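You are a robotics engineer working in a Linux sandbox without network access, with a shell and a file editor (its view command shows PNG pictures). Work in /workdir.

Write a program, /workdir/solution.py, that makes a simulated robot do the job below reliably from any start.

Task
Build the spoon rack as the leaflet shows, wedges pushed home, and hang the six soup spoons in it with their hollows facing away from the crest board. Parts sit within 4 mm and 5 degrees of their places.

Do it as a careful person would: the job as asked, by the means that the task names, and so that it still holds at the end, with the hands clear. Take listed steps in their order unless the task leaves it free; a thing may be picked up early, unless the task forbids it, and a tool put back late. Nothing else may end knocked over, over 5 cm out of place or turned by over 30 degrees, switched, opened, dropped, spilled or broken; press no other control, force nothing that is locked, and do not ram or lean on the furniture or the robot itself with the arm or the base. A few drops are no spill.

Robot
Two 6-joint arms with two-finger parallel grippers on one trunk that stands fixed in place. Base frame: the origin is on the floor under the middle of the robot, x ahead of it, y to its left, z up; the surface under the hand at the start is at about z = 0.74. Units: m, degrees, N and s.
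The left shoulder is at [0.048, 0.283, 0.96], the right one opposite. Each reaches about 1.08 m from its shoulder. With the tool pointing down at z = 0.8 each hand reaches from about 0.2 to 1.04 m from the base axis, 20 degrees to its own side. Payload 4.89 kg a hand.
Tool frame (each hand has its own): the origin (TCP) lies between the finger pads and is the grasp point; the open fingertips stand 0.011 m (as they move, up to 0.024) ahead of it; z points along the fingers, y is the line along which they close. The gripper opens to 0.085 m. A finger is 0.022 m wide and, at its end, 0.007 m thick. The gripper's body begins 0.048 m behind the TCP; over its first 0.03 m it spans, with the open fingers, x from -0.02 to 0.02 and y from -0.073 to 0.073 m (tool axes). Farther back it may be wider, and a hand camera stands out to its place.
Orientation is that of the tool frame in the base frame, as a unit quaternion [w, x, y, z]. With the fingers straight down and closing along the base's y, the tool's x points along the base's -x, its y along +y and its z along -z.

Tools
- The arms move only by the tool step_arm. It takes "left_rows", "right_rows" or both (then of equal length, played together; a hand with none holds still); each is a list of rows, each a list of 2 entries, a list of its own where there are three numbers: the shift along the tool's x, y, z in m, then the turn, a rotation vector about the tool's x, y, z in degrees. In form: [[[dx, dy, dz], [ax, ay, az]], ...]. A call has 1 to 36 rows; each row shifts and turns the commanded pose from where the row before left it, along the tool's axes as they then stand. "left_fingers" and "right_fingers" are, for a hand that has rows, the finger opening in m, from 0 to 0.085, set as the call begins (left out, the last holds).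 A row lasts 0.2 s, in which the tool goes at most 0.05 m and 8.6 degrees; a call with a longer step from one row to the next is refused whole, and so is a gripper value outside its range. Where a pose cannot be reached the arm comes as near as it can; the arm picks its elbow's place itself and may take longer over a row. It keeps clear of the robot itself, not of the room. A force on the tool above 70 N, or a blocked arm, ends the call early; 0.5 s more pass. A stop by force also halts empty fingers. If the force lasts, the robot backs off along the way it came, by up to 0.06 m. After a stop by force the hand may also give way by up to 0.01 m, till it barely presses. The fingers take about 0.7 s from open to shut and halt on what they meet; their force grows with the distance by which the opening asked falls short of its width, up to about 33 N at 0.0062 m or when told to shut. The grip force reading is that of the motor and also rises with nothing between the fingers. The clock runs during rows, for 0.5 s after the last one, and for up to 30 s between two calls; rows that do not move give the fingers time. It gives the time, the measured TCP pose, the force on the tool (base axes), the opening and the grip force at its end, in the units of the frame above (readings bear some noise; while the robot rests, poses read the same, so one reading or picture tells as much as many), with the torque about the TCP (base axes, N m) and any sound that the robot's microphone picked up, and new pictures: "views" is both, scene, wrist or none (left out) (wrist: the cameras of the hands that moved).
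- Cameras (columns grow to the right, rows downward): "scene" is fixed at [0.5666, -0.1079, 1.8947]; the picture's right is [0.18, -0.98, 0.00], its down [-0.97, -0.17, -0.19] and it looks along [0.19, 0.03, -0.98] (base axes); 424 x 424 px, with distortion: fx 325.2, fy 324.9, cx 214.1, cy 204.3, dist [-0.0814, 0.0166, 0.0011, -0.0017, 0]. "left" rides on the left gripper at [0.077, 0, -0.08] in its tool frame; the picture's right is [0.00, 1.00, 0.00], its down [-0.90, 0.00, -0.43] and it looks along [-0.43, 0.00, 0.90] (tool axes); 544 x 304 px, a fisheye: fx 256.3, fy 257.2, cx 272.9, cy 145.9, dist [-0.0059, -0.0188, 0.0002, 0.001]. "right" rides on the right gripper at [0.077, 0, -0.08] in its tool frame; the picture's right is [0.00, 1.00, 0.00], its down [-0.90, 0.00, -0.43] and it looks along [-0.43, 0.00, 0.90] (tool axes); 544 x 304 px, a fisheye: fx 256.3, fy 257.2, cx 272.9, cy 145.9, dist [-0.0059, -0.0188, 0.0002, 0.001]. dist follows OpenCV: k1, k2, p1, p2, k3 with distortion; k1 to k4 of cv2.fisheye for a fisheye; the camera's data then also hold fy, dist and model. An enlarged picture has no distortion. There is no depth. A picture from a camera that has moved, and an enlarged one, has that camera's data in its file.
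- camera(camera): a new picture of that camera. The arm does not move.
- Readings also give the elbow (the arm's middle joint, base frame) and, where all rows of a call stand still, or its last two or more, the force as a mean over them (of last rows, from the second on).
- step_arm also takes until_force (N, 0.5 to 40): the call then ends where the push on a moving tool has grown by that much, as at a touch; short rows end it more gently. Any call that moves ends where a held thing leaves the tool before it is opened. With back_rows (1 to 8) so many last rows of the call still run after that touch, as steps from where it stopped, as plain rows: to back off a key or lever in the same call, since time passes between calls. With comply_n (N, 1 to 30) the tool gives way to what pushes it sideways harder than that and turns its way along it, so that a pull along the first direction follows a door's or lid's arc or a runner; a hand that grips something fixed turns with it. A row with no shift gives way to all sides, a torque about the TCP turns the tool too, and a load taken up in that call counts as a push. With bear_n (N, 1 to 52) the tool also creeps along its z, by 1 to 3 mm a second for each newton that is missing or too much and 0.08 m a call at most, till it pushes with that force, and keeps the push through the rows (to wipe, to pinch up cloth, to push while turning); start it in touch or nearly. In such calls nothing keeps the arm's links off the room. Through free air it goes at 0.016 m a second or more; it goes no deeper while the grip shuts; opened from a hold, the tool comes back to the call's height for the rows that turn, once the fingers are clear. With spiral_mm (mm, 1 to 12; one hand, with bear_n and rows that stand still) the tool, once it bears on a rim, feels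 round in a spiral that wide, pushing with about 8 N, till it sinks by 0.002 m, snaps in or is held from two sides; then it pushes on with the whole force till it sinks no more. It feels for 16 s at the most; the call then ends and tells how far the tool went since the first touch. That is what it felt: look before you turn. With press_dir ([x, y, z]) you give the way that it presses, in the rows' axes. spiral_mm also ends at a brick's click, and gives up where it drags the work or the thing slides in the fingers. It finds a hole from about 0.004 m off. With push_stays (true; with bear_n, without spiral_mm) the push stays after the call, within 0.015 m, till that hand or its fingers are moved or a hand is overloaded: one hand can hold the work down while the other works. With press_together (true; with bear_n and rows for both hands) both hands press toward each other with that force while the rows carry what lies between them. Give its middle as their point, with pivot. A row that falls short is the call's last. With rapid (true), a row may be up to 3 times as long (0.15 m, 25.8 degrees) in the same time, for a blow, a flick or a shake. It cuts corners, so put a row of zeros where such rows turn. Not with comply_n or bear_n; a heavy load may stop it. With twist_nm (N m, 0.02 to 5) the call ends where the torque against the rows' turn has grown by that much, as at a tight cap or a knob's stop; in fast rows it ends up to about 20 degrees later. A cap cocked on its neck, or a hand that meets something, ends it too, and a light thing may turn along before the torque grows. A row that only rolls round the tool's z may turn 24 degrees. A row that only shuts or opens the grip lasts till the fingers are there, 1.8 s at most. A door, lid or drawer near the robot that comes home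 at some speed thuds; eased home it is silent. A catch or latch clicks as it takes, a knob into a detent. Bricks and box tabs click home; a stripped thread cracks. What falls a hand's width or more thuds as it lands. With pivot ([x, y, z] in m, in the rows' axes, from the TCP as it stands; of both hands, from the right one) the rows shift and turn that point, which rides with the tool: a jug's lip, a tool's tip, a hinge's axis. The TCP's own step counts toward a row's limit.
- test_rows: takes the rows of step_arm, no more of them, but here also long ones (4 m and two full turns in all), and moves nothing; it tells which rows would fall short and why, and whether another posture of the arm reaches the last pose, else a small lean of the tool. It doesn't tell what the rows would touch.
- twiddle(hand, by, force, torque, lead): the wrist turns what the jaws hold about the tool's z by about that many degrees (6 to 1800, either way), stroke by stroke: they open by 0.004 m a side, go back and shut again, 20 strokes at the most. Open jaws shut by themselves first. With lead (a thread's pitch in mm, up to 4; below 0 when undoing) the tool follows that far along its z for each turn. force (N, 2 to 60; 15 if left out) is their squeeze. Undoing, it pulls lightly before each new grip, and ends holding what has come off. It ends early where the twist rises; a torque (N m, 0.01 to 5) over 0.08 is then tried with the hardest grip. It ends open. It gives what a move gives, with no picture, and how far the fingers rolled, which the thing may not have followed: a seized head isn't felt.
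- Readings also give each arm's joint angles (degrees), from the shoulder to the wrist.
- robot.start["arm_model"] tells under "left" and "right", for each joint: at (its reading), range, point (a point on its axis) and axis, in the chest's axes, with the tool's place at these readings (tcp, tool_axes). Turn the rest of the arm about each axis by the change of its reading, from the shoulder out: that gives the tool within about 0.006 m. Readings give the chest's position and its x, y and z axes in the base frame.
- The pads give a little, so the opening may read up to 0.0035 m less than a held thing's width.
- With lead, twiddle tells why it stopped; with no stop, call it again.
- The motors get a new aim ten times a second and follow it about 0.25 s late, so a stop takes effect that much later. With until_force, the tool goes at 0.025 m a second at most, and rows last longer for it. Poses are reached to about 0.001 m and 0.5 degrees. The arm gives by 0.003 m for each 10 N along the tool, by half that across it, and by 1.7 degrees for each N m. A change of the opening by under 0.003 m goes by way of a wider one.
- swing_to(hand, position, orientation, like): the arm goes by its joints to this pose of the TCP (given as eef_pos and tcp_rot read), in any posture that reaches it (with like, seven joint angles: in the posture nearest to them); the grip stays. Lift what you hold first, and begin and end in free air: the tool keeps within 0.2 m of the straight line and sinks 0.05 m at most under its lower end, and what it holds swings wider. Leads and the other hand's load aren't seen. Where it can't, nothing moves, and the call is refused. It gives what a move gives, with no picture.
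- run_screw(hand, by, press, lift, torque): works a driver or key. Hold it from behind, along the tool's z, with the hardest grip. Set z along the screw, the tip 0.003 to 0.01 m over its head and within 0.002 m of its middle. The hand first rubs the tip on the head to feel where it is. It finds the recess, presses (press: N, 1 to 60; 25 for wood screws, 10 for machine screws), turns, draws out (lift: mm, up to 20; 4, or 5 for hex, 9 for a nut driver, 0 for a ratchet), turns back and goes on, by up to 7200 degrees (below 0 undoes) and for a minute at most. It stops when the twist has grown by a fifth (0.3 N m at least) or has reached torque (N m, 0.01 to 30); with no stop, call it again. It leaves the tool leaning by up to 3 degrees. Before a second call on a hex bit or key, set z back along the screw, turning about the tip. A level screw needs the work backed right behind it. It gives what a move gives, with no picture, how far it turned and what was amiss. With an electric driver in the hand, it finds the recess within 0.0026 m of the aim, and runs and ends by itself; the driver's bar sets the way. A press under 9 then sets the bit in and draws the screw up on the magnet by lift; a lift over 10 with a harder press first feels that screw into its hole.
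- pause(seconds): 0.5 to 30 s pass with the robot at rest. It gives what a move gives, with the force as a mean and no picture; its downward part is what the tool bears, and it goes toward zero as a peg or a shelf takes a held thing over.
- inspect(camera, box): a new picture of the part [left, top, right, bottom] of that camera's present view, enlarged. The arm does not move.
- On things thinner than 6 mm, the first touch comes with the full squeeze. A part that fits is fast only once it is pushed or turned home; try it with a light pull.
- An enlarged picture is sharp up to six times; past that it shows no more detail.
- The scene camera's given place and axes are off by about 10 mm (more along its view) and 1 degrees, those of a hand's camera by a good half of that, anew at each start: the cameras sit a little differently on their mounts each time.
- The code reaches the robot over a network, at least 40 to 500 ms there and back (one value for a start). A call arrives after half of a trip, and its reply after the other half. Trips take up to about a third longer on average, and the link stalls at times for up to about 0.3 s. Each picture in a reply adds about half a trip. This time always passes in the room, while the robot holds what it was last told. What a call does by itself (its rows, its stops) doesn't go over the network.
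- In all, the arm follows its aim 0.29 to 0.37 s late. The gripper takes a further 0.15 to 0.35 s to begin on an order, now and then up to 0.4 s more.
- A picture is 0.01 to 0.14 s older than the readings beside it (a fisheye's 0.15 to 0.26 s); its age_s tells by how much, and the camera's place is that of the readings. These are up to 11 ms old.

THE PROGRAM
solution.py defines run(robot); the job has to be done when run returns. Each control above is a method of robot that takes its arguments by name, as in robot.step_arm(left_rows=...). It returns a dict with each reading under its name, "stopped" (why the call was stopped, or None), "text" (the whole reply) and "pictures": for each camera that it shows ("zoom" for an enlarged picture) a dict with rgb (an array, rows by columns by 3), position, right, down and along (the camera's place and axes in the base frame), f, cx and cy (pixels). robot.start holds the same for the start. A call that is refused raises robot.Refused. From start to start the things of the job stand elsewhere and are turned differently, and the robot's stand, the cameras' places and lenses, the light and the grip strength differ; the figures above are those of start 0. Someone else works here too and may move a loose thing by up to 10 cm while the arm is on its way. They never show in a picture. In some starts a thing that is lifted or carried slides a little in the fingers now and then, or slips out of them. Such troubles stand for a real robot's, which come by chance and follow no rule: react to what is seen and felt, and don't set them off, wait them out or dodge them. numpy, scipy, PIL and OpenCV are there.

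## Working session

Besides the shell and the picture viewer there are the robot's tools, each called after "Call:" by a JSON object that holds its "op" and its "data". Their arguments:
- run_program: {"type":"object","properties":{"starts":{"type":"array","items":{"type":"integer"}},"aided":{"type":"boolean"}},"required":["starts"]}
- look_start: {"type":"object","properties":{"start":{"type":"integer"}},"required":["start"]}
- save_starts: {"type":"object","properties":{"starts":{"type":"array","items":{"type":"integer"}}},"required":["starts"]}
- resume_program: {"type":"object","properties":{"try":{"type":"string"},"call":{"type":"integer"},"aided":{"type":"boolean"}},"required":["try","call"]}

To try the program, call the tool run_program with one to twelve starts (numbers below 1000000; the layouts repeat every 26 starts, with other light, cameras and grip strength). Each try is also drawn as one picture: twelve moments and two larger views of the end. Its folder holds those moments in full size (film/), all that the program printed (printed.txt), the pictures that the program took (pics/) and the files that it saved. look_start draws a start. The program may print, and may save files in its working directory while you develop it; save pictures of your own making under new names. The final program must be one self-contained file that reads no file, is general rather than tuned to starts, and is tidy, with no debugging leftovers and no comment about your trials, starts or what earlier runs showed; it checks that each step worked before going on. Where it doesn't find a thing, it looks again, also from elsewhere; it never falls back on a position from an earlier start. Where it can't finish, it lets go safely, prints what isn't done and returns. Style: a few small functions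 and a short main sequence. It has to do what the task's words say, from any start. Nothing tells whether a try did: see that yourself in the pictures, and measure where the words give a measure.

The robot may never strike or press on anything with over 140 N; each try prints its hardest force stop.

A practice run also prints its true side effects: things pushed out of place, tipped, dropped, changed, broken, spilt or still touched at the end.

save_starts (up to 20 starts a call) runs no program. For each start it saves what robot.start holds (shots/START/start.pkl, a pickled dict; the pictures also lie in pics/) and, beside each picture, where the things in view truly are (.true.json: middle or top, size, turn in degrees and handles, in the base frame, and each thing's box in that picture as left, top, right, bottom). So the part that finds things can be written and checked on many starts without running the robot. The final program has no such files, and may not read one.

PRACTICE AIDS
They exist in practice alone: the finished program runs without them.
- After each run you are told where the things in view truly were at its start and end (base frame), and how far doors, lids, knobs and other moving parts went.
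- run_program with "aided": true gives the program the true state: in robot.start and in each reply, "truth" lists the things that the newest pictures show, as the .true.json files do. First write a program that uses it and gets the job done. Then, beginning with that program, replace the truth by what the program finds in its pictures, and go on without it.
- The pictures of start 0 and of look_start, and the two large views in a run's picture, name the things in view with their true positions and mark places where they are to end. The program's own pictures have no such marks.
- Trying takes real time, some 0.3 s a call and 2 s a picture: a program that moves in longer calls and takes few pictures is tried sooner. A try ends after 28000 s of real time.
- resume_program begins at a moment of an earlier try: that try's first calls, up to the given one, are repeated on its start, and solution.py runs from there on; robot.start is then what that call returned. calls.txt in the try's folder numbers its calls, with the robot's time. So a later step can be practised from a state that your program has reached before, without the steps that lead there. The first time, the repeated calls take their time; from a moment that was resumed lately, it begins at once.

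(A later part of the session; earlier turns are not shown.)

```bash
cd /workdir; cat src/60_plans.py
```

```text
# ---------------------------------------------------------------- how to hold a part and where to put it

class Grip:
    """A way to hold a part: the fingers come from above and close along the part's axis "across" at a spot.

    With lying, the spot lies under the part and the fingertips stay just above it. Fingers that are twisted about z or
    banked about x turn the part as they shut, so that the tool's pose in the part's frame goes from pose to hold.
    A rough grip only serves to move a part aside.
    """

    def __init__(self, spot, across, width, spare, lean, sign, twist, bank, lying, rough, cost):
        along, (cosine, sine, _), middle = np.cross(across, Z), heading(lean), np.array(spot) * (1, 1, 0)
        z = along * sine - Z * cosine
        tip = along * 13 * sine * abs(sine) + Z * (1 + 11 * abs(sine)) if lying else 13 * z
        self.hold = frame(spot + tip - z * fingertip(width), sign * across, z)
        self.pose = pose(*middle, rz=twist) @ pose(rx=bank) @ pose(*-middle) @ self.hold
        self.width, self.bank, self.rough = width, bank, rough
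        self.opening = min(width / heading(twist)[0] + 24 * abs(np.tan(np.radians(twist))) + spare, 85)
        self.cost = cost + (lean / 57) ** 2 + (twist / 25) ** 2 + (bank / 16) ** 2 + rough


def grips(spots, across, width, spare, leans, twists=(0,), banks=(0,), lying=True, rough=False, far=np.inf):
    """All grips at these spots; a spot costs more the farther it is from the first, 1 at the distance far."""
    return [Grip(spot, across, width, spare, *angles, lying, rough, (norm(np.subtract(spot, spots[0])) / far) ** 2)
            for spot, *angles in itertools.product(spots, leans, (1, -1), twists, banks)]


def rough_grips(*places):
    """Rough grips, deep and shallow, across a part that lies along x: for each x, the width there and the most bank."""
    found = []
    for x, width, most in places:
        found += grips([(x, 0, -6)], Y, width, 12, ROUGH_LEANS, (0, -25, 25, -45, 45, -57, 57), rough=True)
        found += grips([(x, 0, -6), (x, 0, -3.5)], Y, width, 9, range(-48, 49, 16), (0, -25, 25),
                       range(-most, most + 1, 12), rough=True, far=2) if most else []
    return found


def overturned(shape, candidates):
    """These grips, for a part that lies overturned."""
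    for grip in candidates:
        grip.pose, grip.hold = inv(OVERTURNED[shape][0]) @ [grip.pose, grip.hold]
    return candidates


class Grips:
    """Those of some grips that clear the part itself, with their numbers as arrays.

    bulks holds the balls that fill each gripper, open and as its fingertips come together.
    """

    def __init__(self, shape, candidates):
        self.each = []
        for grip in candidates:
            balls = placed(grip.pose, gripper_balls(grip.opening))
            if (Thing(shape, pose()).distance(balls[:, :3]) - balls[:, 3]).min() > (0.5 if shape is FOOT else 2):
                self.each.append(grip)
        self.poses, self.holds, self.costs, self.banks, self.rough = (
            np.array([getattr(grip, name) for grip in self.each]) for name in ("pose", "hold", "cost", "bank", "rough"))
        opened, half, shut = np.swapaxes([[gripper_balls(opening) for opening in np.linspace(grip.opening, grip.width + 2, 3)]
                                          for grip in self.each], 0, 1)
        self.bulks = np.hstack([opened, half[:, half[0, :, 3] < 4], shut[:, shut[0, :, 3] < 4]])


LEANS, ROUGH_LEANS = range(-70, 71, 10), (-60, -52, -45, -40, -33, -24, -12, 0, 12, 24, 33, 40, 45, 52, 60)
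GRIPS = {shape: Grips(shape, candidates) for shape, candidates in (
    (FOOT, grips([(x, 0, -7) for x in (-115.15, 115.15)], X, 19.7, 4.8, (-16, -8, 0, 8, 16))),
    (SIDE, grips([(0, 14.5, 132), (0, -2, 124), (0, -34, 76)], X, 10, 24, LEANS, lying=False, far=90)),
    (SHELF, grips([(x, 0, -6) for x in (0, -22, 22, -45, 45, -70, 70)], Y, 44, 14, LEANS, far=60)
     + grips([(x, 0, z) for z in (-6, -2) for x in (0, -45, 45)], Y, 44, 14, range(-48, 49, 16), (0,), range(-36, 37, 12),
             rough=True, far=60)),
    (CREST, grips([(x, 0, z - abs(x) / 8) for z in (54, 70) for x in (0, -20, 20, -40, 40, -60, 60, -80, 80)], Y, 8, 24,
                  LEANS, lying=False, far=60)),
    (WEDGE, grips([(-20, 0, -5)], Y, 13, 16, range(0, 51, 10)) + rough_grips((-12, 13, 0), (12, 10, 0))
     + grips([(0, 0, -6)], X, 48, 14, ROUGH_LEANS, range(-24, 25, 8), rough=True)
     + overturned(WEDGE, grips([(0, 0, -6)], X, 48, 14, ROUGH_LEANS, (0, -16, 16), rough=True)
                  + rough_grips((-12, 12, 0)))),
    (LONG_SPOON, grips([(46, 0, -6)], Y, 25, 16, range(-10, 41, 10))
     + rough_grips((44, 25, 12), (72, 18, 24), (100, 15, 24), (130, 16, 24))
     + overturned(LONG_SPOON, rough_grips((44, 25, 0), (130, 16, 0)))),
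    (SHORT_SPOON, grips([(33, 0, -6)], Y, 25, 14, range(-10, 41, 10))
     + rough_grips((34, 24, 12), (60, 17, 24), (88, 15, 24))
     + overturned(SHORT_SPOON, rough_grips((34, 24, 0), (88, 15, 0)))))}
# Tool poses at which the lowest corner of the shut fingertips is at the origin.
TOUCHES = np.array([pose(rz=angle) @ pose(ry=180 + lean) @ pose(11 * np.sign(lean), 0, -fingertip(0))
                    for angle in range(0, 360, 6) for lean in np.outer((10, 25, *range(32, 57, 3)), (1, -1)).ravel()])
# Shifts along the fingers' pads and across them, to either side, at which a part feels for its opening.
PECKS = {SIDE: [(0, 0.8), (2.5, 0), (0, 1.6), (5, 0), (0, 2.4)], WEDGE: [(0, 1.4), (0, 2.8)],
         SHELF: [(0.8, 0), (1.6, 0), (0, 1.8), (2.4, 0)], CREST: [(3, 0), (0, 1.4), (6, 0), (0, 2.8), (9, 0)],
         **dict.fromkeys(SMALL[1:], [(2, 0), (0, 1.4), (0, 2.8), (4, 0), (6, 0)])}


class Seat:
    """A place in the rack: the part's pose there, and the direction it comes from.

    The part enters its opening the distance mouth before that pose, and is pushed on with this force till it is short
    of it. There the fingers open by spare. A wedge comes with its tip dipped, so that it can be set on the shelf.
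    """

    def __init__(self, name, shape, where, out, mouth, short=0, force=10, spare=10):
        self.name, self.shape, self.pose, self.out, self.depth = name, shape, where, out, mouth - short
        self.release = shifted(where, out * short) @ pose(24, 0, -6, ry=6 * (shape is WEDGE)) @ pose(-24, 0, 6)
        self.force, self.spare, self.beyond = force, spare, 0 if short else 5
        self.stage = out * (self.depth + 28) + Z * 12 * (shape is WEDGE)
        self.pecks = [(0, 0)] + [np.multiply(sign, shifts) for shifts in PECKS[shape] for sign in (1, -1)]


def hanging(x, y, z):
    return frame((x, y - 1, z), X, -Y)


SEATS = ([Seat("a side", SIDE, pose(x), Z, 20) for x in (SPAN, -SPAN)]
         + [Seat("the lower shelf", SHELF, pose(0, LOW_Y, 94), Z, 35),
            Seat("the upper shelf", SHELF, pose(0, HIGH_Y, 144), Z, 35)]
         + [Seat("a wedge", WEDGE, pose(end * 98.5, y, z, rz=90 + 90 * end), end * X, 30.5, 14.5, 3)
            for y, z in ((LOW_Y, 106), (HIGH_Y, 156)) for end in (1, -1)]
         + [Seat("the crest board", CREST, pose(0, CREST_Y, 150), Z, 40)]
         + [Seat(name, shape, hanging(x, y, z), Z, mouth, short, 3, spare)
            for name, shape, y, z, mouth in (("a long spoon", LONG_SPOON, HIGH_Y, 205, 92),
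                                             ("a short spoon", SHORT_SPOON, LOW_Y, 138.5, 64))
            for x, short, spare in ((55, 20, 21), (-55, 20, 21), (0, 11, 15))])


def strains(room, things, shape, tools, lift, wanted=True):
    """How hard it is to come to these tool poses (by place and grip) and to lift a part off there.

    The costs are given by place, hand and grip, and are infinite for what is impossible or not wanted.
    """
    costs = np.full((len(tools), 2, tools.shape[1]), np.inf)
    for index, hand in enumerate(room.hands):
        place, grip = np.nonzero(np.broadcast_to(wanted, costs.shape)[:, index] & hand.lens.calibrated)
        tool = tools[place, grip]
        joints = hand.joints(np.stack([tool, shifted(tool, 4 * Z), tool @ pose(z=-BACK), shifted(tool, lift)], 1))
        slack = hand.slack(joints).min(-1)
        place, grip, joints, slack = (array[slack > 0] for array in (place, grip, joints, slack))
        gaps = hand.clearance(joints, GRIPS[shape].bulks[grip, None], things)
        cost = (np.maximum(20 - slack, 0) / 10) ** 2 + np.maximum((0, 5, 15, 15) - gaps, 0) @ (0, 0.5, 0.1, 0.1)
        costs[place, index, grip] = np.where((gaps > (0.2, 1.5, 6, 6)).all(1), cost, np.inf)
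    return costs


def taking(room, things, thing):
    """The cost of taking a thing up from among these things, by hand and grip; a bank may only offset its roll."""
    known, others = GRIPS[thing.shape], [other for other in things if other is not thing]
    held = np.array([[hand.load is thing and grip is hand.grasp for grip in known.each] for hand in room.hands])
    if held.any():
        return np.where(held, 0, np.inf)
    tools, rolled = thing.pose @ known.poses, roll(thing.pose)
    tried = sum(8 * np.exp(-remoteness(tools, miss) / 40) for miss in room.misses)
    wanted = abs(known.banks + rolled) + abs(known.banks) < abs(rolled) + 8
    return known.costs + tried + strains(room, others, thing.shape, tools[None], LIFT, wanted)[0]


def seating(room, things, seat, site, wanted=True):
    """The cost of putting a part in its seat with the foot at this site, by the part's turn, hand and grip."""
    known = GRIPS[seat.shape]
    tools = np.array([site @ seat.release @ turn @ known.holds for turn in seat.shape.turns])
    return strains(room, things, seat.shape, tools, site[:3, :3] @ seat.stage, wanted & ~known.rough)


def floor_plan(room, things, clutter=True):
    """The distance on the bench to these things, and to the clutter and the edges of the working area."""
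    taken = room.layers[-1][0].values < 0
    taken[:-CORNER[1] // CELL] = taken[:, :-CORNER[0] // CELL] = taken[-1] = taken[:, -1] = True
    taken = np.uint8(taken & clutter)
    for thing in things:
        outline = (carry(inv(room.bench) @ thing.pose, thing.shape.balls[:, :3])[:, :2] - CORNER) / CELL
        cv2.fillConvexPoly(taken, cv2.convexHull(np.int32(np.rint(outline))), 1)
    return Field(taken > 0, CORNER, CELL)


def floor_gaps(room, plan, shape, places):
    """The least distance in a floor plan for a part at each of these places."""
    local, points = inv(room.bench) @ places, [*shape.balls[::2, :3], shape.centre]
    return functools.reduce(np.minimum, (plan(local[..., :2, :3] @ point + local[..., :2, 3]) for point in points))


def free_spots(room, things, shape):
    """Poses at which a part can lie on the bench, and a cost for each that has little room around it."""
    draws = np.random.default_rng(0).uniform((55, 60, 0), (420, room.length, 360), (6000, 3))
    spots = np.array([room.bench @ pose(x, y, shape.thick / 2, rz=angle) for x, y, angle in draws])
    gaps = floor_gaps(room, floor_plan(room, things), shape, spots)
    return spots[gaps > 18][:700], np.maximum(36 - gaps[gaps > 18][:700], 0) / 8


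class Move:
    """A thing, the hand and the grip for it, and where it is to go: into a seat with a turn, or else to a spot."""

    def __init__(self, room, thing, costs, targets, seat=None):
        target, hand, grip = np.unravel_index(costs.argmin(), costs.shape)
        self.cost, self.thing, self.seat, self.target = costs.min(), thing, seat, targets[target]
        self.hand, self.grip = room.hands[hand], GRIPS[thing.shape].each[grip]


def direct_move(room, thing, seat):
    take = taking(room, room.things, thing) + (np.inf if thing.awry else 0)
    put = seating(room, room.without(thing), seat, room.rack[0].pose, np.isfinite(take))
    way = remoteness(room.rack[0].pose @ seat.pose @ thing.shape.turns, thing.pose, 0) / 200
    return Move(room, thing, take + put + (way - way.min())[:, None, None], thing.shape.turns, seat)


def relay_move(room, seat, things, thing):
    """A move to a free spot among these things from which the part can best go on to the seat.

    An overturned part is turned back on the way, or else is brought to where that can be done.
    """
    known, others = GRIPS[thing.shape], [other for other in things if other is not thing]
    take, (spots, cramped) = taking(room, room.things, thing), free_spots(room, things, thing.shape)

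    def reaching(places, tools, costs):
        handy = np.isfinite(costs) & (costs <= np.sort(costs)[..., 11:12])
        return costs + strains(room, others, thing.shape, places[:, None] @ tools, LIFT, handy)

    def relay(places, costs, onward):
        astray = 20 + norm(places[:, :3, 3] - carry(things[0].pose, -200 * Y), axis=1) / 50
        later = 2 + cramped + remoteness(places, thing.pose) / 500 + np.minimum(onward.min((1, 2)), astray)
        return Move(room, thing, reaching(places, known.holds, costs) + later[:, None, None], places)

    seated = reaching(spots, known.poses, known.costs + seating(room, others, seat, things[0].pose).min(0))
    if abs(roll(thing.origin if thing in room.loads() else thing.pose)) < 65 or thing.shape not in OVERTURNED:
        return relay(spots, take, seated)
    lying, drop = OVERTURNED[thing.shape]
    unfit = np.where(np.maximum(lying @ known.holds, drop @ known.holds)[:, 2, 2] < -0.2, 0, np.inf)
    move = relay(spots @ drop, take + unfit, seated)
    if np.isinf(move.cost):
        move = relay(spots @ lying, take, reaching(spots @ lying, known.poses, known.costs + unfit))
    return move


def best_move(room, seat, *parts):
    """The easiest move that brings one of the parts into the seat or nearer to it; it may be impossible."""
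    later = room.things + [Thing(seat.shape, room.rack[0].pose @ seat.pose)]
    now = {thing: min(taking(room, room.things, thing).min(), 20) for thing in parts}
    urgency = {thing: min(taking(room, later, thing).min(), 20) - now[thing] - norm(thing.centre - later[-1].centre) / 200
               for thing in parts}
    moves = [direct_move(room, thing, seat) for thing in parts]
    if min(move.cost for move in moves) > 4 and seat.shape in LOOSE:
        thing = min(parts, key=now.get)
        moves.append(relay_move(room, seat, room.things, thing))
        moves[-1].cost += 3 * thing.relays
    return min(moves, key=lambda move: move.cost - urgency[move.thing])


def touches(things, thing, hand):
    """The roomiest tool poses at which the shut fingertips touch a small part's top, and the gap at the first of them."""
    spots = carry(thing.pose, np.outer((0, 50, 85) if thing.shape.bowl else (0, 18, -18), X)) + 8 * Z
    tools = np.concatenate([shifted(TOUCHES, spot) for spot in spots])
    gaps = hand.clearance(hand.joints(tools), gripper_balls(0), things)
    gaps = np.minimum(gaps, hand.slack(hand.joints(tools)) + 3)
    return tools[np.argsort(-gaps)[:40]], gaps.max()


def rakes(room, thing):
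    """Ways to draw a small part along with the shut fingertips on its top: the cost, hand, tool pose and shift."""
    others = room.without(thing)
    for hand in room.working():
        tools, gap = touches(others, thing, hand)
        for shift in (heading(angle) * far for angle in range(0, 360, 30) for far in (18, 36, 70) if gap > 2):
            way = np.array([pose(*shift * share) for share in np.linspace(0, 1, 8)])
            swept = room.clearance(placed(shifted(way @ thing.pose, 5 * Z), thing.shape.balls), hand, others)
            joints = hand.joints(np.array([pose(z=20), way[0], way[4], way[-1]])[:, None] @ tools)
            gaps = np.minimum(hand.clearance(joints, gripper_balls(0), others), hand.slack(joints) + 3).min(0)
            if swept.min() > min(swept[0], 4) - 1 and gaps.max() > 2:
                after = Thing(thing.shape, way[-1] @ thing.pose)
                cost = min(taking(room, others, after).min(), 30) + norm(after.centre[:2]) / 50 + norm(shift) / 10
                yield cost + 30 / gaps.max(), hand, tools[gaps.argmax()], shift


def facing(room, where):
    """The foot's pose, end for end if need be, such that the rack will face the front of the bench."""
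    return max((where @ turn for turn in FOOT.turns), key=lambda site: site[:3, 1] @ room.bench[:3, 0])


def built(site, count=len(SEATS)):
    """The foot at a site and so many parts in their seats."""
    return [Thing(FOOT, site)] + [Thing(seat.shape, site @ seat.pose) for seat in SEATS[:count]]


def site_cost(room, site, takes, waiting):
    """How hard it is to build the rack at this site and to take up the waiting parts from beside it.

    takes gives the cost of taking up the sides and the crest.
    """
    around, total = [thing for thing in room.things if thing.shape in (STAND, LEAFLET, CREST)], 0
    for index, seat in sorted(enumerate(SEATS), key=lambda entry: entry[1].shape is not CREST):
        take = takes.get(seat.shape, GRIPS[seat.shape].costs)
        total += (take + seating(room, built(site, index) + around, seat, site, take < take.min() + 5)).min() ** 2
        if np.isinf(total):
            return total
    for thing in waiting:
        things = built(site, 2 if thing.shape is SHELF else 4) + around
        take = min(taking(room, things, thing).min(), 16)
        if take == 16 and thing.shape is WEDGE:
            take = np.clip(12 - max(touches(things, thing, hand)[1] for hand in room.working()) / 2, 7, 16)
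        total += take ** 2
    return total


class Drags:
    """The cheapest ways to drag the foot over the bench, on a grid of shifts and turns round its present pose."""

    def __init__(self, room):
        self.room, foot = room, room.rack[0]
        steps = np.meshgrid(np.arange(-168, 90, 8), np.arange(-200, 201, 10), np.arange(-124, 125, 4), indexing="ij")
        self.places = np.zeros(steps[0].shape + (4, 4)) + [pose(rz=angle) @ foot.pose for angle in steps[2][0, 0]]
        self.places[..., :3, 3] = foot.pose[:3, 3] + np.stack(steps[:2], -1) @ room.bench[:3, :2].T
        start, small = (steps[0] == 0) & (steps[1] == 0) & (steps[2] == 0), small_things(room)
        gaps = floor_gaps(room, floor_plan(room, room.without(foot, *small)), FOOT, self.places)
        free = gaps >= min(gaps[start][0], 6)
        reached = np.zeros_like(free)
        for hand, grip in itertools.product(room.hands, GRIPS[FOOT].poses):
            reached[free & ~reached] = hand.slack(hand.joints(self.places[free & ~reached] @ grip)) > 4
        free &= reached
        tolls = np.where(free, 1 + np.maximum(16 - gaps, 0) / 4, np.inf)
        tolls[free] += 5 * (floor_gaps(room, floor_plan(room, small, False), FOOT, self.places[free]) < 8)
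        self.costs, self.roomy = np.where(start, 0, np.inf), gaps > 9
        for _ in range(70):
            self.costs = np.minimum(self.costs, ndimage.minimum_filter(self.costs, 3) + tolls)

    def sites(self):
        """Cells with the foot pulled as near as it will come, at various turns and places along the bench."""
        cells = np.argwhere(np.isfinite(self.costs) & self.roomy)
        local = inv(self.room.bench) @ self.places[tuple(cells.T)]
        turns = np.degrees(np.arcsin(local[:, 0, 0] * np.sign(local[:, 1, 0])))
        order = np.argsort(local[:, 0, 3] + 0.3 * self.costs[tuple(cells.T)])
        groups = np.rint(np.c_[turns / 4, local[:, 1, 3] / 20])[order]
        first = np.unique(groups, axis=0, return_index=True)[1]
        return [tuple(cell) for cell in cells[order[np.sort(first[abs(groups[first, 0]) < 12])]][:150]]

    def way(self, cell):
        """The foot's poses from the present one to that of a cell."""
        cells, costs = [np.array(cell)], np.pad(self.costs, 1, constant_values=np.inf)
        steps = np.array(sorted(itertools.product((-1, 0, 1), repeat=3), key=norm))
        while self.costs[tuple(cells[-1])] > 0:
            cells.append(cells[-1] + steps[np.argmin(costs[tuple((cells[-1] + 1 + steps).T)])])
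        return self.places[tuple(np.array(cells[::-1]).T)]


def small_things(room):
    return [thing for thing in room.things if thing.shape in SMALL and not thing.seat]


def way_to_site(room):
    """The foot's poses on the way to a site where all seats can be reached; just one if it lies well."""
    takes = {shape: np.max([taking(room, room.things, thing) for thing in room.things if thing.shape is shape], 0)
             for shape in (SIDE, CREST)}
    waiting = [thing for thing in room.things
               if thing.shape is SHELF or thing.shape is WEDGE and np.isinf(taking(room, room.things, thing).min())]
    present = site_cost(room, facing(room, room.rack[0].pose), takes, waiting)
    if present > 12:
        drags = Drags(room)
        costs = {cell: site_cost(room, facing(room, drags.places[cell]), takes, waiting) + drags.costs[cell] / 10
                 for cell in drags.sites()}
        cell = min(costs, key=costs.get, default=None)
        if cell and costs[cell] + 4 < present:
            return drags.way(cell)
    return room.rack[0].pose[None]
```

```bash
cd /workdir; cat src/70_survey.py
```

```text
# ---------------------------------------------------------------- finding things

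CELL, CORNER = 2, np.array([-40, -40])
LEVEL = (7, 7, 0.01, 0.01, 0.01, 2.5)
# For each shape: its outline's height over the bench, how far a first guess may be off, and the merit that it needs.
GUESSES = {FOOT: (22, UNCALIBRATED, 1.3), STAND: (27, UNCALIBRATED, 1.05), LEAFLET_HEM: (1, LEVEL, 0.75),
           SHELF: (22, (4, 4, 6, 2, 3, 2), 0.9), WEDGE: (12, (4, 4, 1, 1, 1, 5), 1.25),
           LONG_SPOON: (22, (4, 4, 6, 10, 5, 3), 1.1), SHORT_SPOON: (22, (4, 4, 6, 10, 6, 4), 1.1),
           **dict.fromkeys(FOOTPRINTS.values(), (1, (9, 9, 0.01, 0.01, 0.01, 4), 0.9)),
           **dict.fromkeys(RESTS, (6, (1.5, 1.5, 0.01, 0.01, 0.01, 1.5), 0.8))}
LOOSE = {SHELF: 2, LONG_SPOON: 3, SHORT_SPOON: 3, **dict.fromkeys(RESTS, 1), WEDGE: 4}
COUNTS = {SIDE: 2, CREST: 1, **LOOSE}
UNDERLAYS = (*RESTS, *RESTS.values())


def find_bench(views, within):
    """The bench's frame, from the green area that the views show within this distance."""
    points = lattice((-200, -1500), (1900, 1700), 5, BENCH)
    green = np.zeros(points.shape[:2], bool)
    for view in views:
        near = norm(points - view.eye, axis=-1) < within
        green |= (sample(view.usable * view.likeness("bench"), view.pixels(points)) > 0.6) & near
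    green = ndimage.binary_opening(green, np.ones((4, 4)))
    if green.sum() < 4000:
        raise Trouble("the bench is not in view")
    labels = ndimage.label(ndimage.binary_dilation(green, iterations=20))[0] * green
    spots = points[labels == np.argmax(np.bincount(labels[green]))]
    hull = spots[spatial.ConvexHull(spots[:, :2]).vertices]
    turn = pose(rz=min(np.arange(-90, 90, 0.5), key=lambda angle: np.ptp(hull @ heading(angle))))
    return turn @ pose(*carry(inv(turn), hull).min(0))


def blanket(height, beyond=0):
    """A layer that covers the bench from this far to the left of its right edge."""
    return Field(np.pad(np.ones((160, 70), bool), 1), (-10, beyond - 10), 10), height


def overview(room, offset=0):
    """Views of the bench from high above."""
    spots = zip(itertools.cycle((150 + offset, 400 - offset)), range(150, 1051, 150))
    return [look_at(room.hands, carry(room.bench, (x, y, 0)), 430) for x, y in spots]


def fill_gaps(room, views):
    """Adds views of the largest parts of the bench top that these do not show."""
    points, large = carry(room.bench, lattice((0, 0), (550, room.length), 10, 8)), room.standing()
    unseen = ndimage.binary_erosion(np.min([thing.distance(points) for thing in large], 0) > 0)
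    for _ in range(3):
        depths = ndimage.distance_transform_edt(unseen & (plan_view(views, "bench", points, large)[1] < 0))
        if depths.max() < 2:
            break
        target = points.reshape(-1, 3)[depths.argmax()]
        unseen &= norm(points - target, axis=-1) > 60
        views.append(look_at(room.hands, target, 380))


def bench_points(room, level):
    return carry(room.bench, lattice(CORNER, (700, room.length), CELL, level))


def variants(room, thing):
    """Poses that are easily mistaken for the thing's; there are more where it may have fallen."""
    shape, fallen = thing.shape, thing.shape in room.dropped or thing.shape is WEDGE
    ends = [pose(), pose(rz=180)] if shape in (WEDGE, STAND, LEAFLET, SIDE) else [pose()]
    rolls = [pose(rx=angle) for angle in (0, 22, -22, 44, -44)] if shape.bowl or fallen and shape is SHELF else [pose()]
    rolls += [lying @ pose(rx=angle) for lying in OVERTURNED.get(shape, ())[:fallen]
              for angle in ((0, 20, -20) if shape.bowl else (0,))]
    return [thing.pose] * (len(rolls) > 2) + [levelled(thing.pose) @ end @ rolled for end in ends for rolled in rolls]


def leeway(room, shape):
    """How far a first guess at the pose of a thing of this shape may be off."""
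    return np.maximum(GUESSES[shape][1], (0, 0, 5, 6, 6, 0)) if shape in room.dropped else GUESSES[shape][1]


def afloat(room, thing):
    """How far a part seems to lie above the bench, rest or board that bears it; below zero if it seems sunk in."""
    points = carry(thing.pose, thing.shape.points)
    gaps = [other.distance(points).min() for other in room.without(thing) if other.shape not in SMALL]
    return min(gaps + [points[:, 2].min() - BENCH])


def best_fit(room, things, views, starts, spread, borne=False, pivot=None):
    """Fits things that lie together from each of several poses for the first of them; keeps the best fit.

    A fit's merit is its support; with borne, it is less if the fit leaves the thing afloat or sunk.
    """
    parts, fits = [inv(things[0].pose) @ thing.pose for thing in things], []
    for start in starts:
        for thing, part in zip(things, parts):
            thing.pose = start @ part
        fits.append(Fit(things, views, spread, room.things, pivot))
        fits[-1].merit = fits[-1].support - (0.04 * max(abs(afloat(room, things[0])) - 1.5, 0) if borne else 0)
    best = max(fits, key=lambda fit: fit.merit)
    best.place(best.state)
    return best


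def nearest(views, thing, count):
    return sorted(views, key=lambda view: norm(view.eye - thing.centre))[:count]


def runs_on(image, x, y, angle):
    """From 0 to 1, how far a strip of walnut seems to run on past an end of a wedge that lies so in a plan view."""
    ends = ((x, y) + np.outer([-36, -31, 31, 36], heading(angle)[:2])) / CELL
    return abs(sample(image, ends.reshape(2, 2, 2))).mean(1).max()


def guesses(room, shape, views, raised=0):
    """Poses at which the views may show a thing of this shape that is not yet known, each with a score up to 1."""
    level = GUESSES[shape][0] + raised
    image = plan_view(views, shape.material, bench_points(room, level), room.things)[0]
    if shape in (STAND, *FOOTPRINTS.values()):
        green = plan_view(views, "bench", bench_points(room, 0), room.things)[1]
        image = np.where(green < 0, -1, np.sqrt((1 - green) * np.maximum(image, 0)))
    found = [(score - 0.4 * (runs_on(image, x, y, angle) if shape is WEDGE else 0),
              room.bench @ pose(*CORNER + (x, y), level - shape.thick / 2, rz=angle) @ pose(*-shape.centre))
             for score, x, y, angle in matches(shape, image, CELL)]
    return sorted(found, key=lambda guess: -guess[0])


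def overlaps(things, thing):
    """Whether the thing would lie where one of these does."""
    spine = carry(thing.pose, (thing.shape.balls[:, :3] + thing.shape.centre) / 2)
    return any((other.distance(spine) < 2).mean() > 0.15 for other in things)


def lacking(room, shape):
    """How many things of this shape have yet to be found."""
    return COUNTS[shape] - sum(thing.shape is shape for thing in room.things)


def discover(room, shape, views, count, raised=0):
    """Adds up to count things of this shape to the room, with what goes with them; returns those added."""
    found, added = [], []
    for score, where in guesses(room, shape, views, raised)[:count + 4] if count > 0 else []:
        things = [Thing(part, where @ offset) for part, offset in GROUPS.get(shape, [(shape, pose())])]
        starts = [where] if shape.bowl and shape not in room.dropped else variants(room, things[0])
        near = nearest(views, things[0], 1 if shape in (FOOT, STAND, LEAFLET_HEM) else 3)
        fit = best_fit(room, things, near, starts, leeway(room, shape))
        if not raised or abs(afloat(room, things[0])) < 5:
            found.append((score + fit.support, things))
    for merit, things in sorted(found, key=lambda entry: -entry[0]):
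        if merit > GUESSES[shape][2] and count and (shape in RESTS or not overlaps(room.things, things[0])):
            room.things, added, count = room.things + things, added + things, count - 1
    return added


def insist(room, shape, views):
    """Finds the one thing of this shape, with more views if need be."""
    for offset in (120, 250, None):
        things = discover(room, shape, views, 1)
        if things or offset is None:
            break
        views += overview(room, offset)
    if not things:
        raise Trouble(f"the {shape.name} was not found")
    return things


def working_length(room, views):
    """How far from the bench's right edge the first large thing to the left of the stand lies."""
    green = plan_view(views, "bench", bench_points(room, 0), room.things)[1]
    solid = ndimage.binary_opening((green[:, 30:280] >= 0) & (green[:, 30:280] < 0.3), np.ones((12, 30)))
    places = CORNER[1] + CELL * np.flatnonzero(solid.any(1))
    return min(places[places > carry(inv(room.bench), room.stock[0].centre)[1] + 130], default=room.length) - 5


def shown(room, thing, views):
    """Whether the views show the thing where it is thought to be."""
    return Fit([Thing(thing.shape, thing.pose)], nearest(views, thing, 3), [1.5] * 6, room.without(thing)).support > 0.6


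def take_stock(room, views):
    """Finds the parts that lie about or have fallen on something, and the rests and other clutter between them."""
    fill_gaps(room, views)
    shapes = [shape for shape in COUNTS if shape in LOOSE or shape in room.dropped]
    doubtful = [thing for thing in room.things if thing.shape in shapes and not thing.seat and not shown(room, thing, views)]
    room.things = kept = [thing for thing in room.without(*doubtful) if thing.shape not in UNDERLAYS]
    for raised, shape in itertools.product((0, -10, 22, 115, 165), shapes):
        if raised <= 0 or shape in room.dropped:
            discover(room, FOOTPRINTS.get(shape, shape), views, lacking(room, shape), raised)
    for thing in doubtful:
        if lacking(room, thing.shape) and not overlaps(room.without(*kept), thing):
            room.things = room.things + [thing]
    room.stock = [thing for thing in room.stock if thing in room.things]
    points, low = bench_points(room, 12), [thing for thing in room.things if thing.shape in SMALL + UNDERLAYS]
    walnut = plan_view(views, "walnut", points, room.without(*low))[0]
    clutter = ndimage.binary_opening(abs(walnut) > 0.5, np.ones((3, 3)))
    for thing in low + room.standing():
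        clutter &= thing.distance(points) > (12 if thing.shape in UNDERLAYS else 7)
    room.layers = [blanket(130, room.length), (Field(clutter, CORNER, CELL), 11)]


def orient(room, pictures):
    """Finds the bench in the first pictures, and draws the arms clear of its wall."""
    views = [View(pictures["scene"], Lens(pictures["scene"]))] + [hand.view(pictures[hand.name]) for hand in room.hands]
    room.bench, room.layers = find_bench(views, 3000), [blanket(265)]
    for hand in room.hands:
        hand.withdraw()


def survey(room):
    """Finds all that is on the bench, and calibrates the hand cameras on the foot."""
    room.things, room.layers, room.length = [], [blanket(265)], 1400
    views, close = overview(room), []
    room.bench = find_bench(views, 800)
    room.rack, room.stock, leaflet = (insist(room, shape, views) for shape in (FOOT, STAND, LEAFLET_HEM))
    room.length = working_length(room, views)
    room.layers = [blanket(130, room.length), blanket(45)]
    for hand in room.hands:
        if len(vantages(hand, room.rack[0].centre, 250, [], 0)) > 5:
            for _ in range(5):
                close.append(look_at([hand], room.rack[0].centre, 250, [v for v in close if v.lens is hand.lens], 75))
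    if calibrate(views + close, room.rack[0]) > 0.4 or not room.working():
        raise Trouble("the views of the foot do not agree")
    room.bench, room.wall = find_bench(views, 800), 30
    best_fit(room, room.stock, nearest(views + close, room.stock[0], 5), [flat(room.stock[0].pose, STAND.thick)], LEVEL)
    Fit(leaflet, nearest(views, leaflet[0], 3), LEVEL, room.things)
    take_stock(room, views)
```

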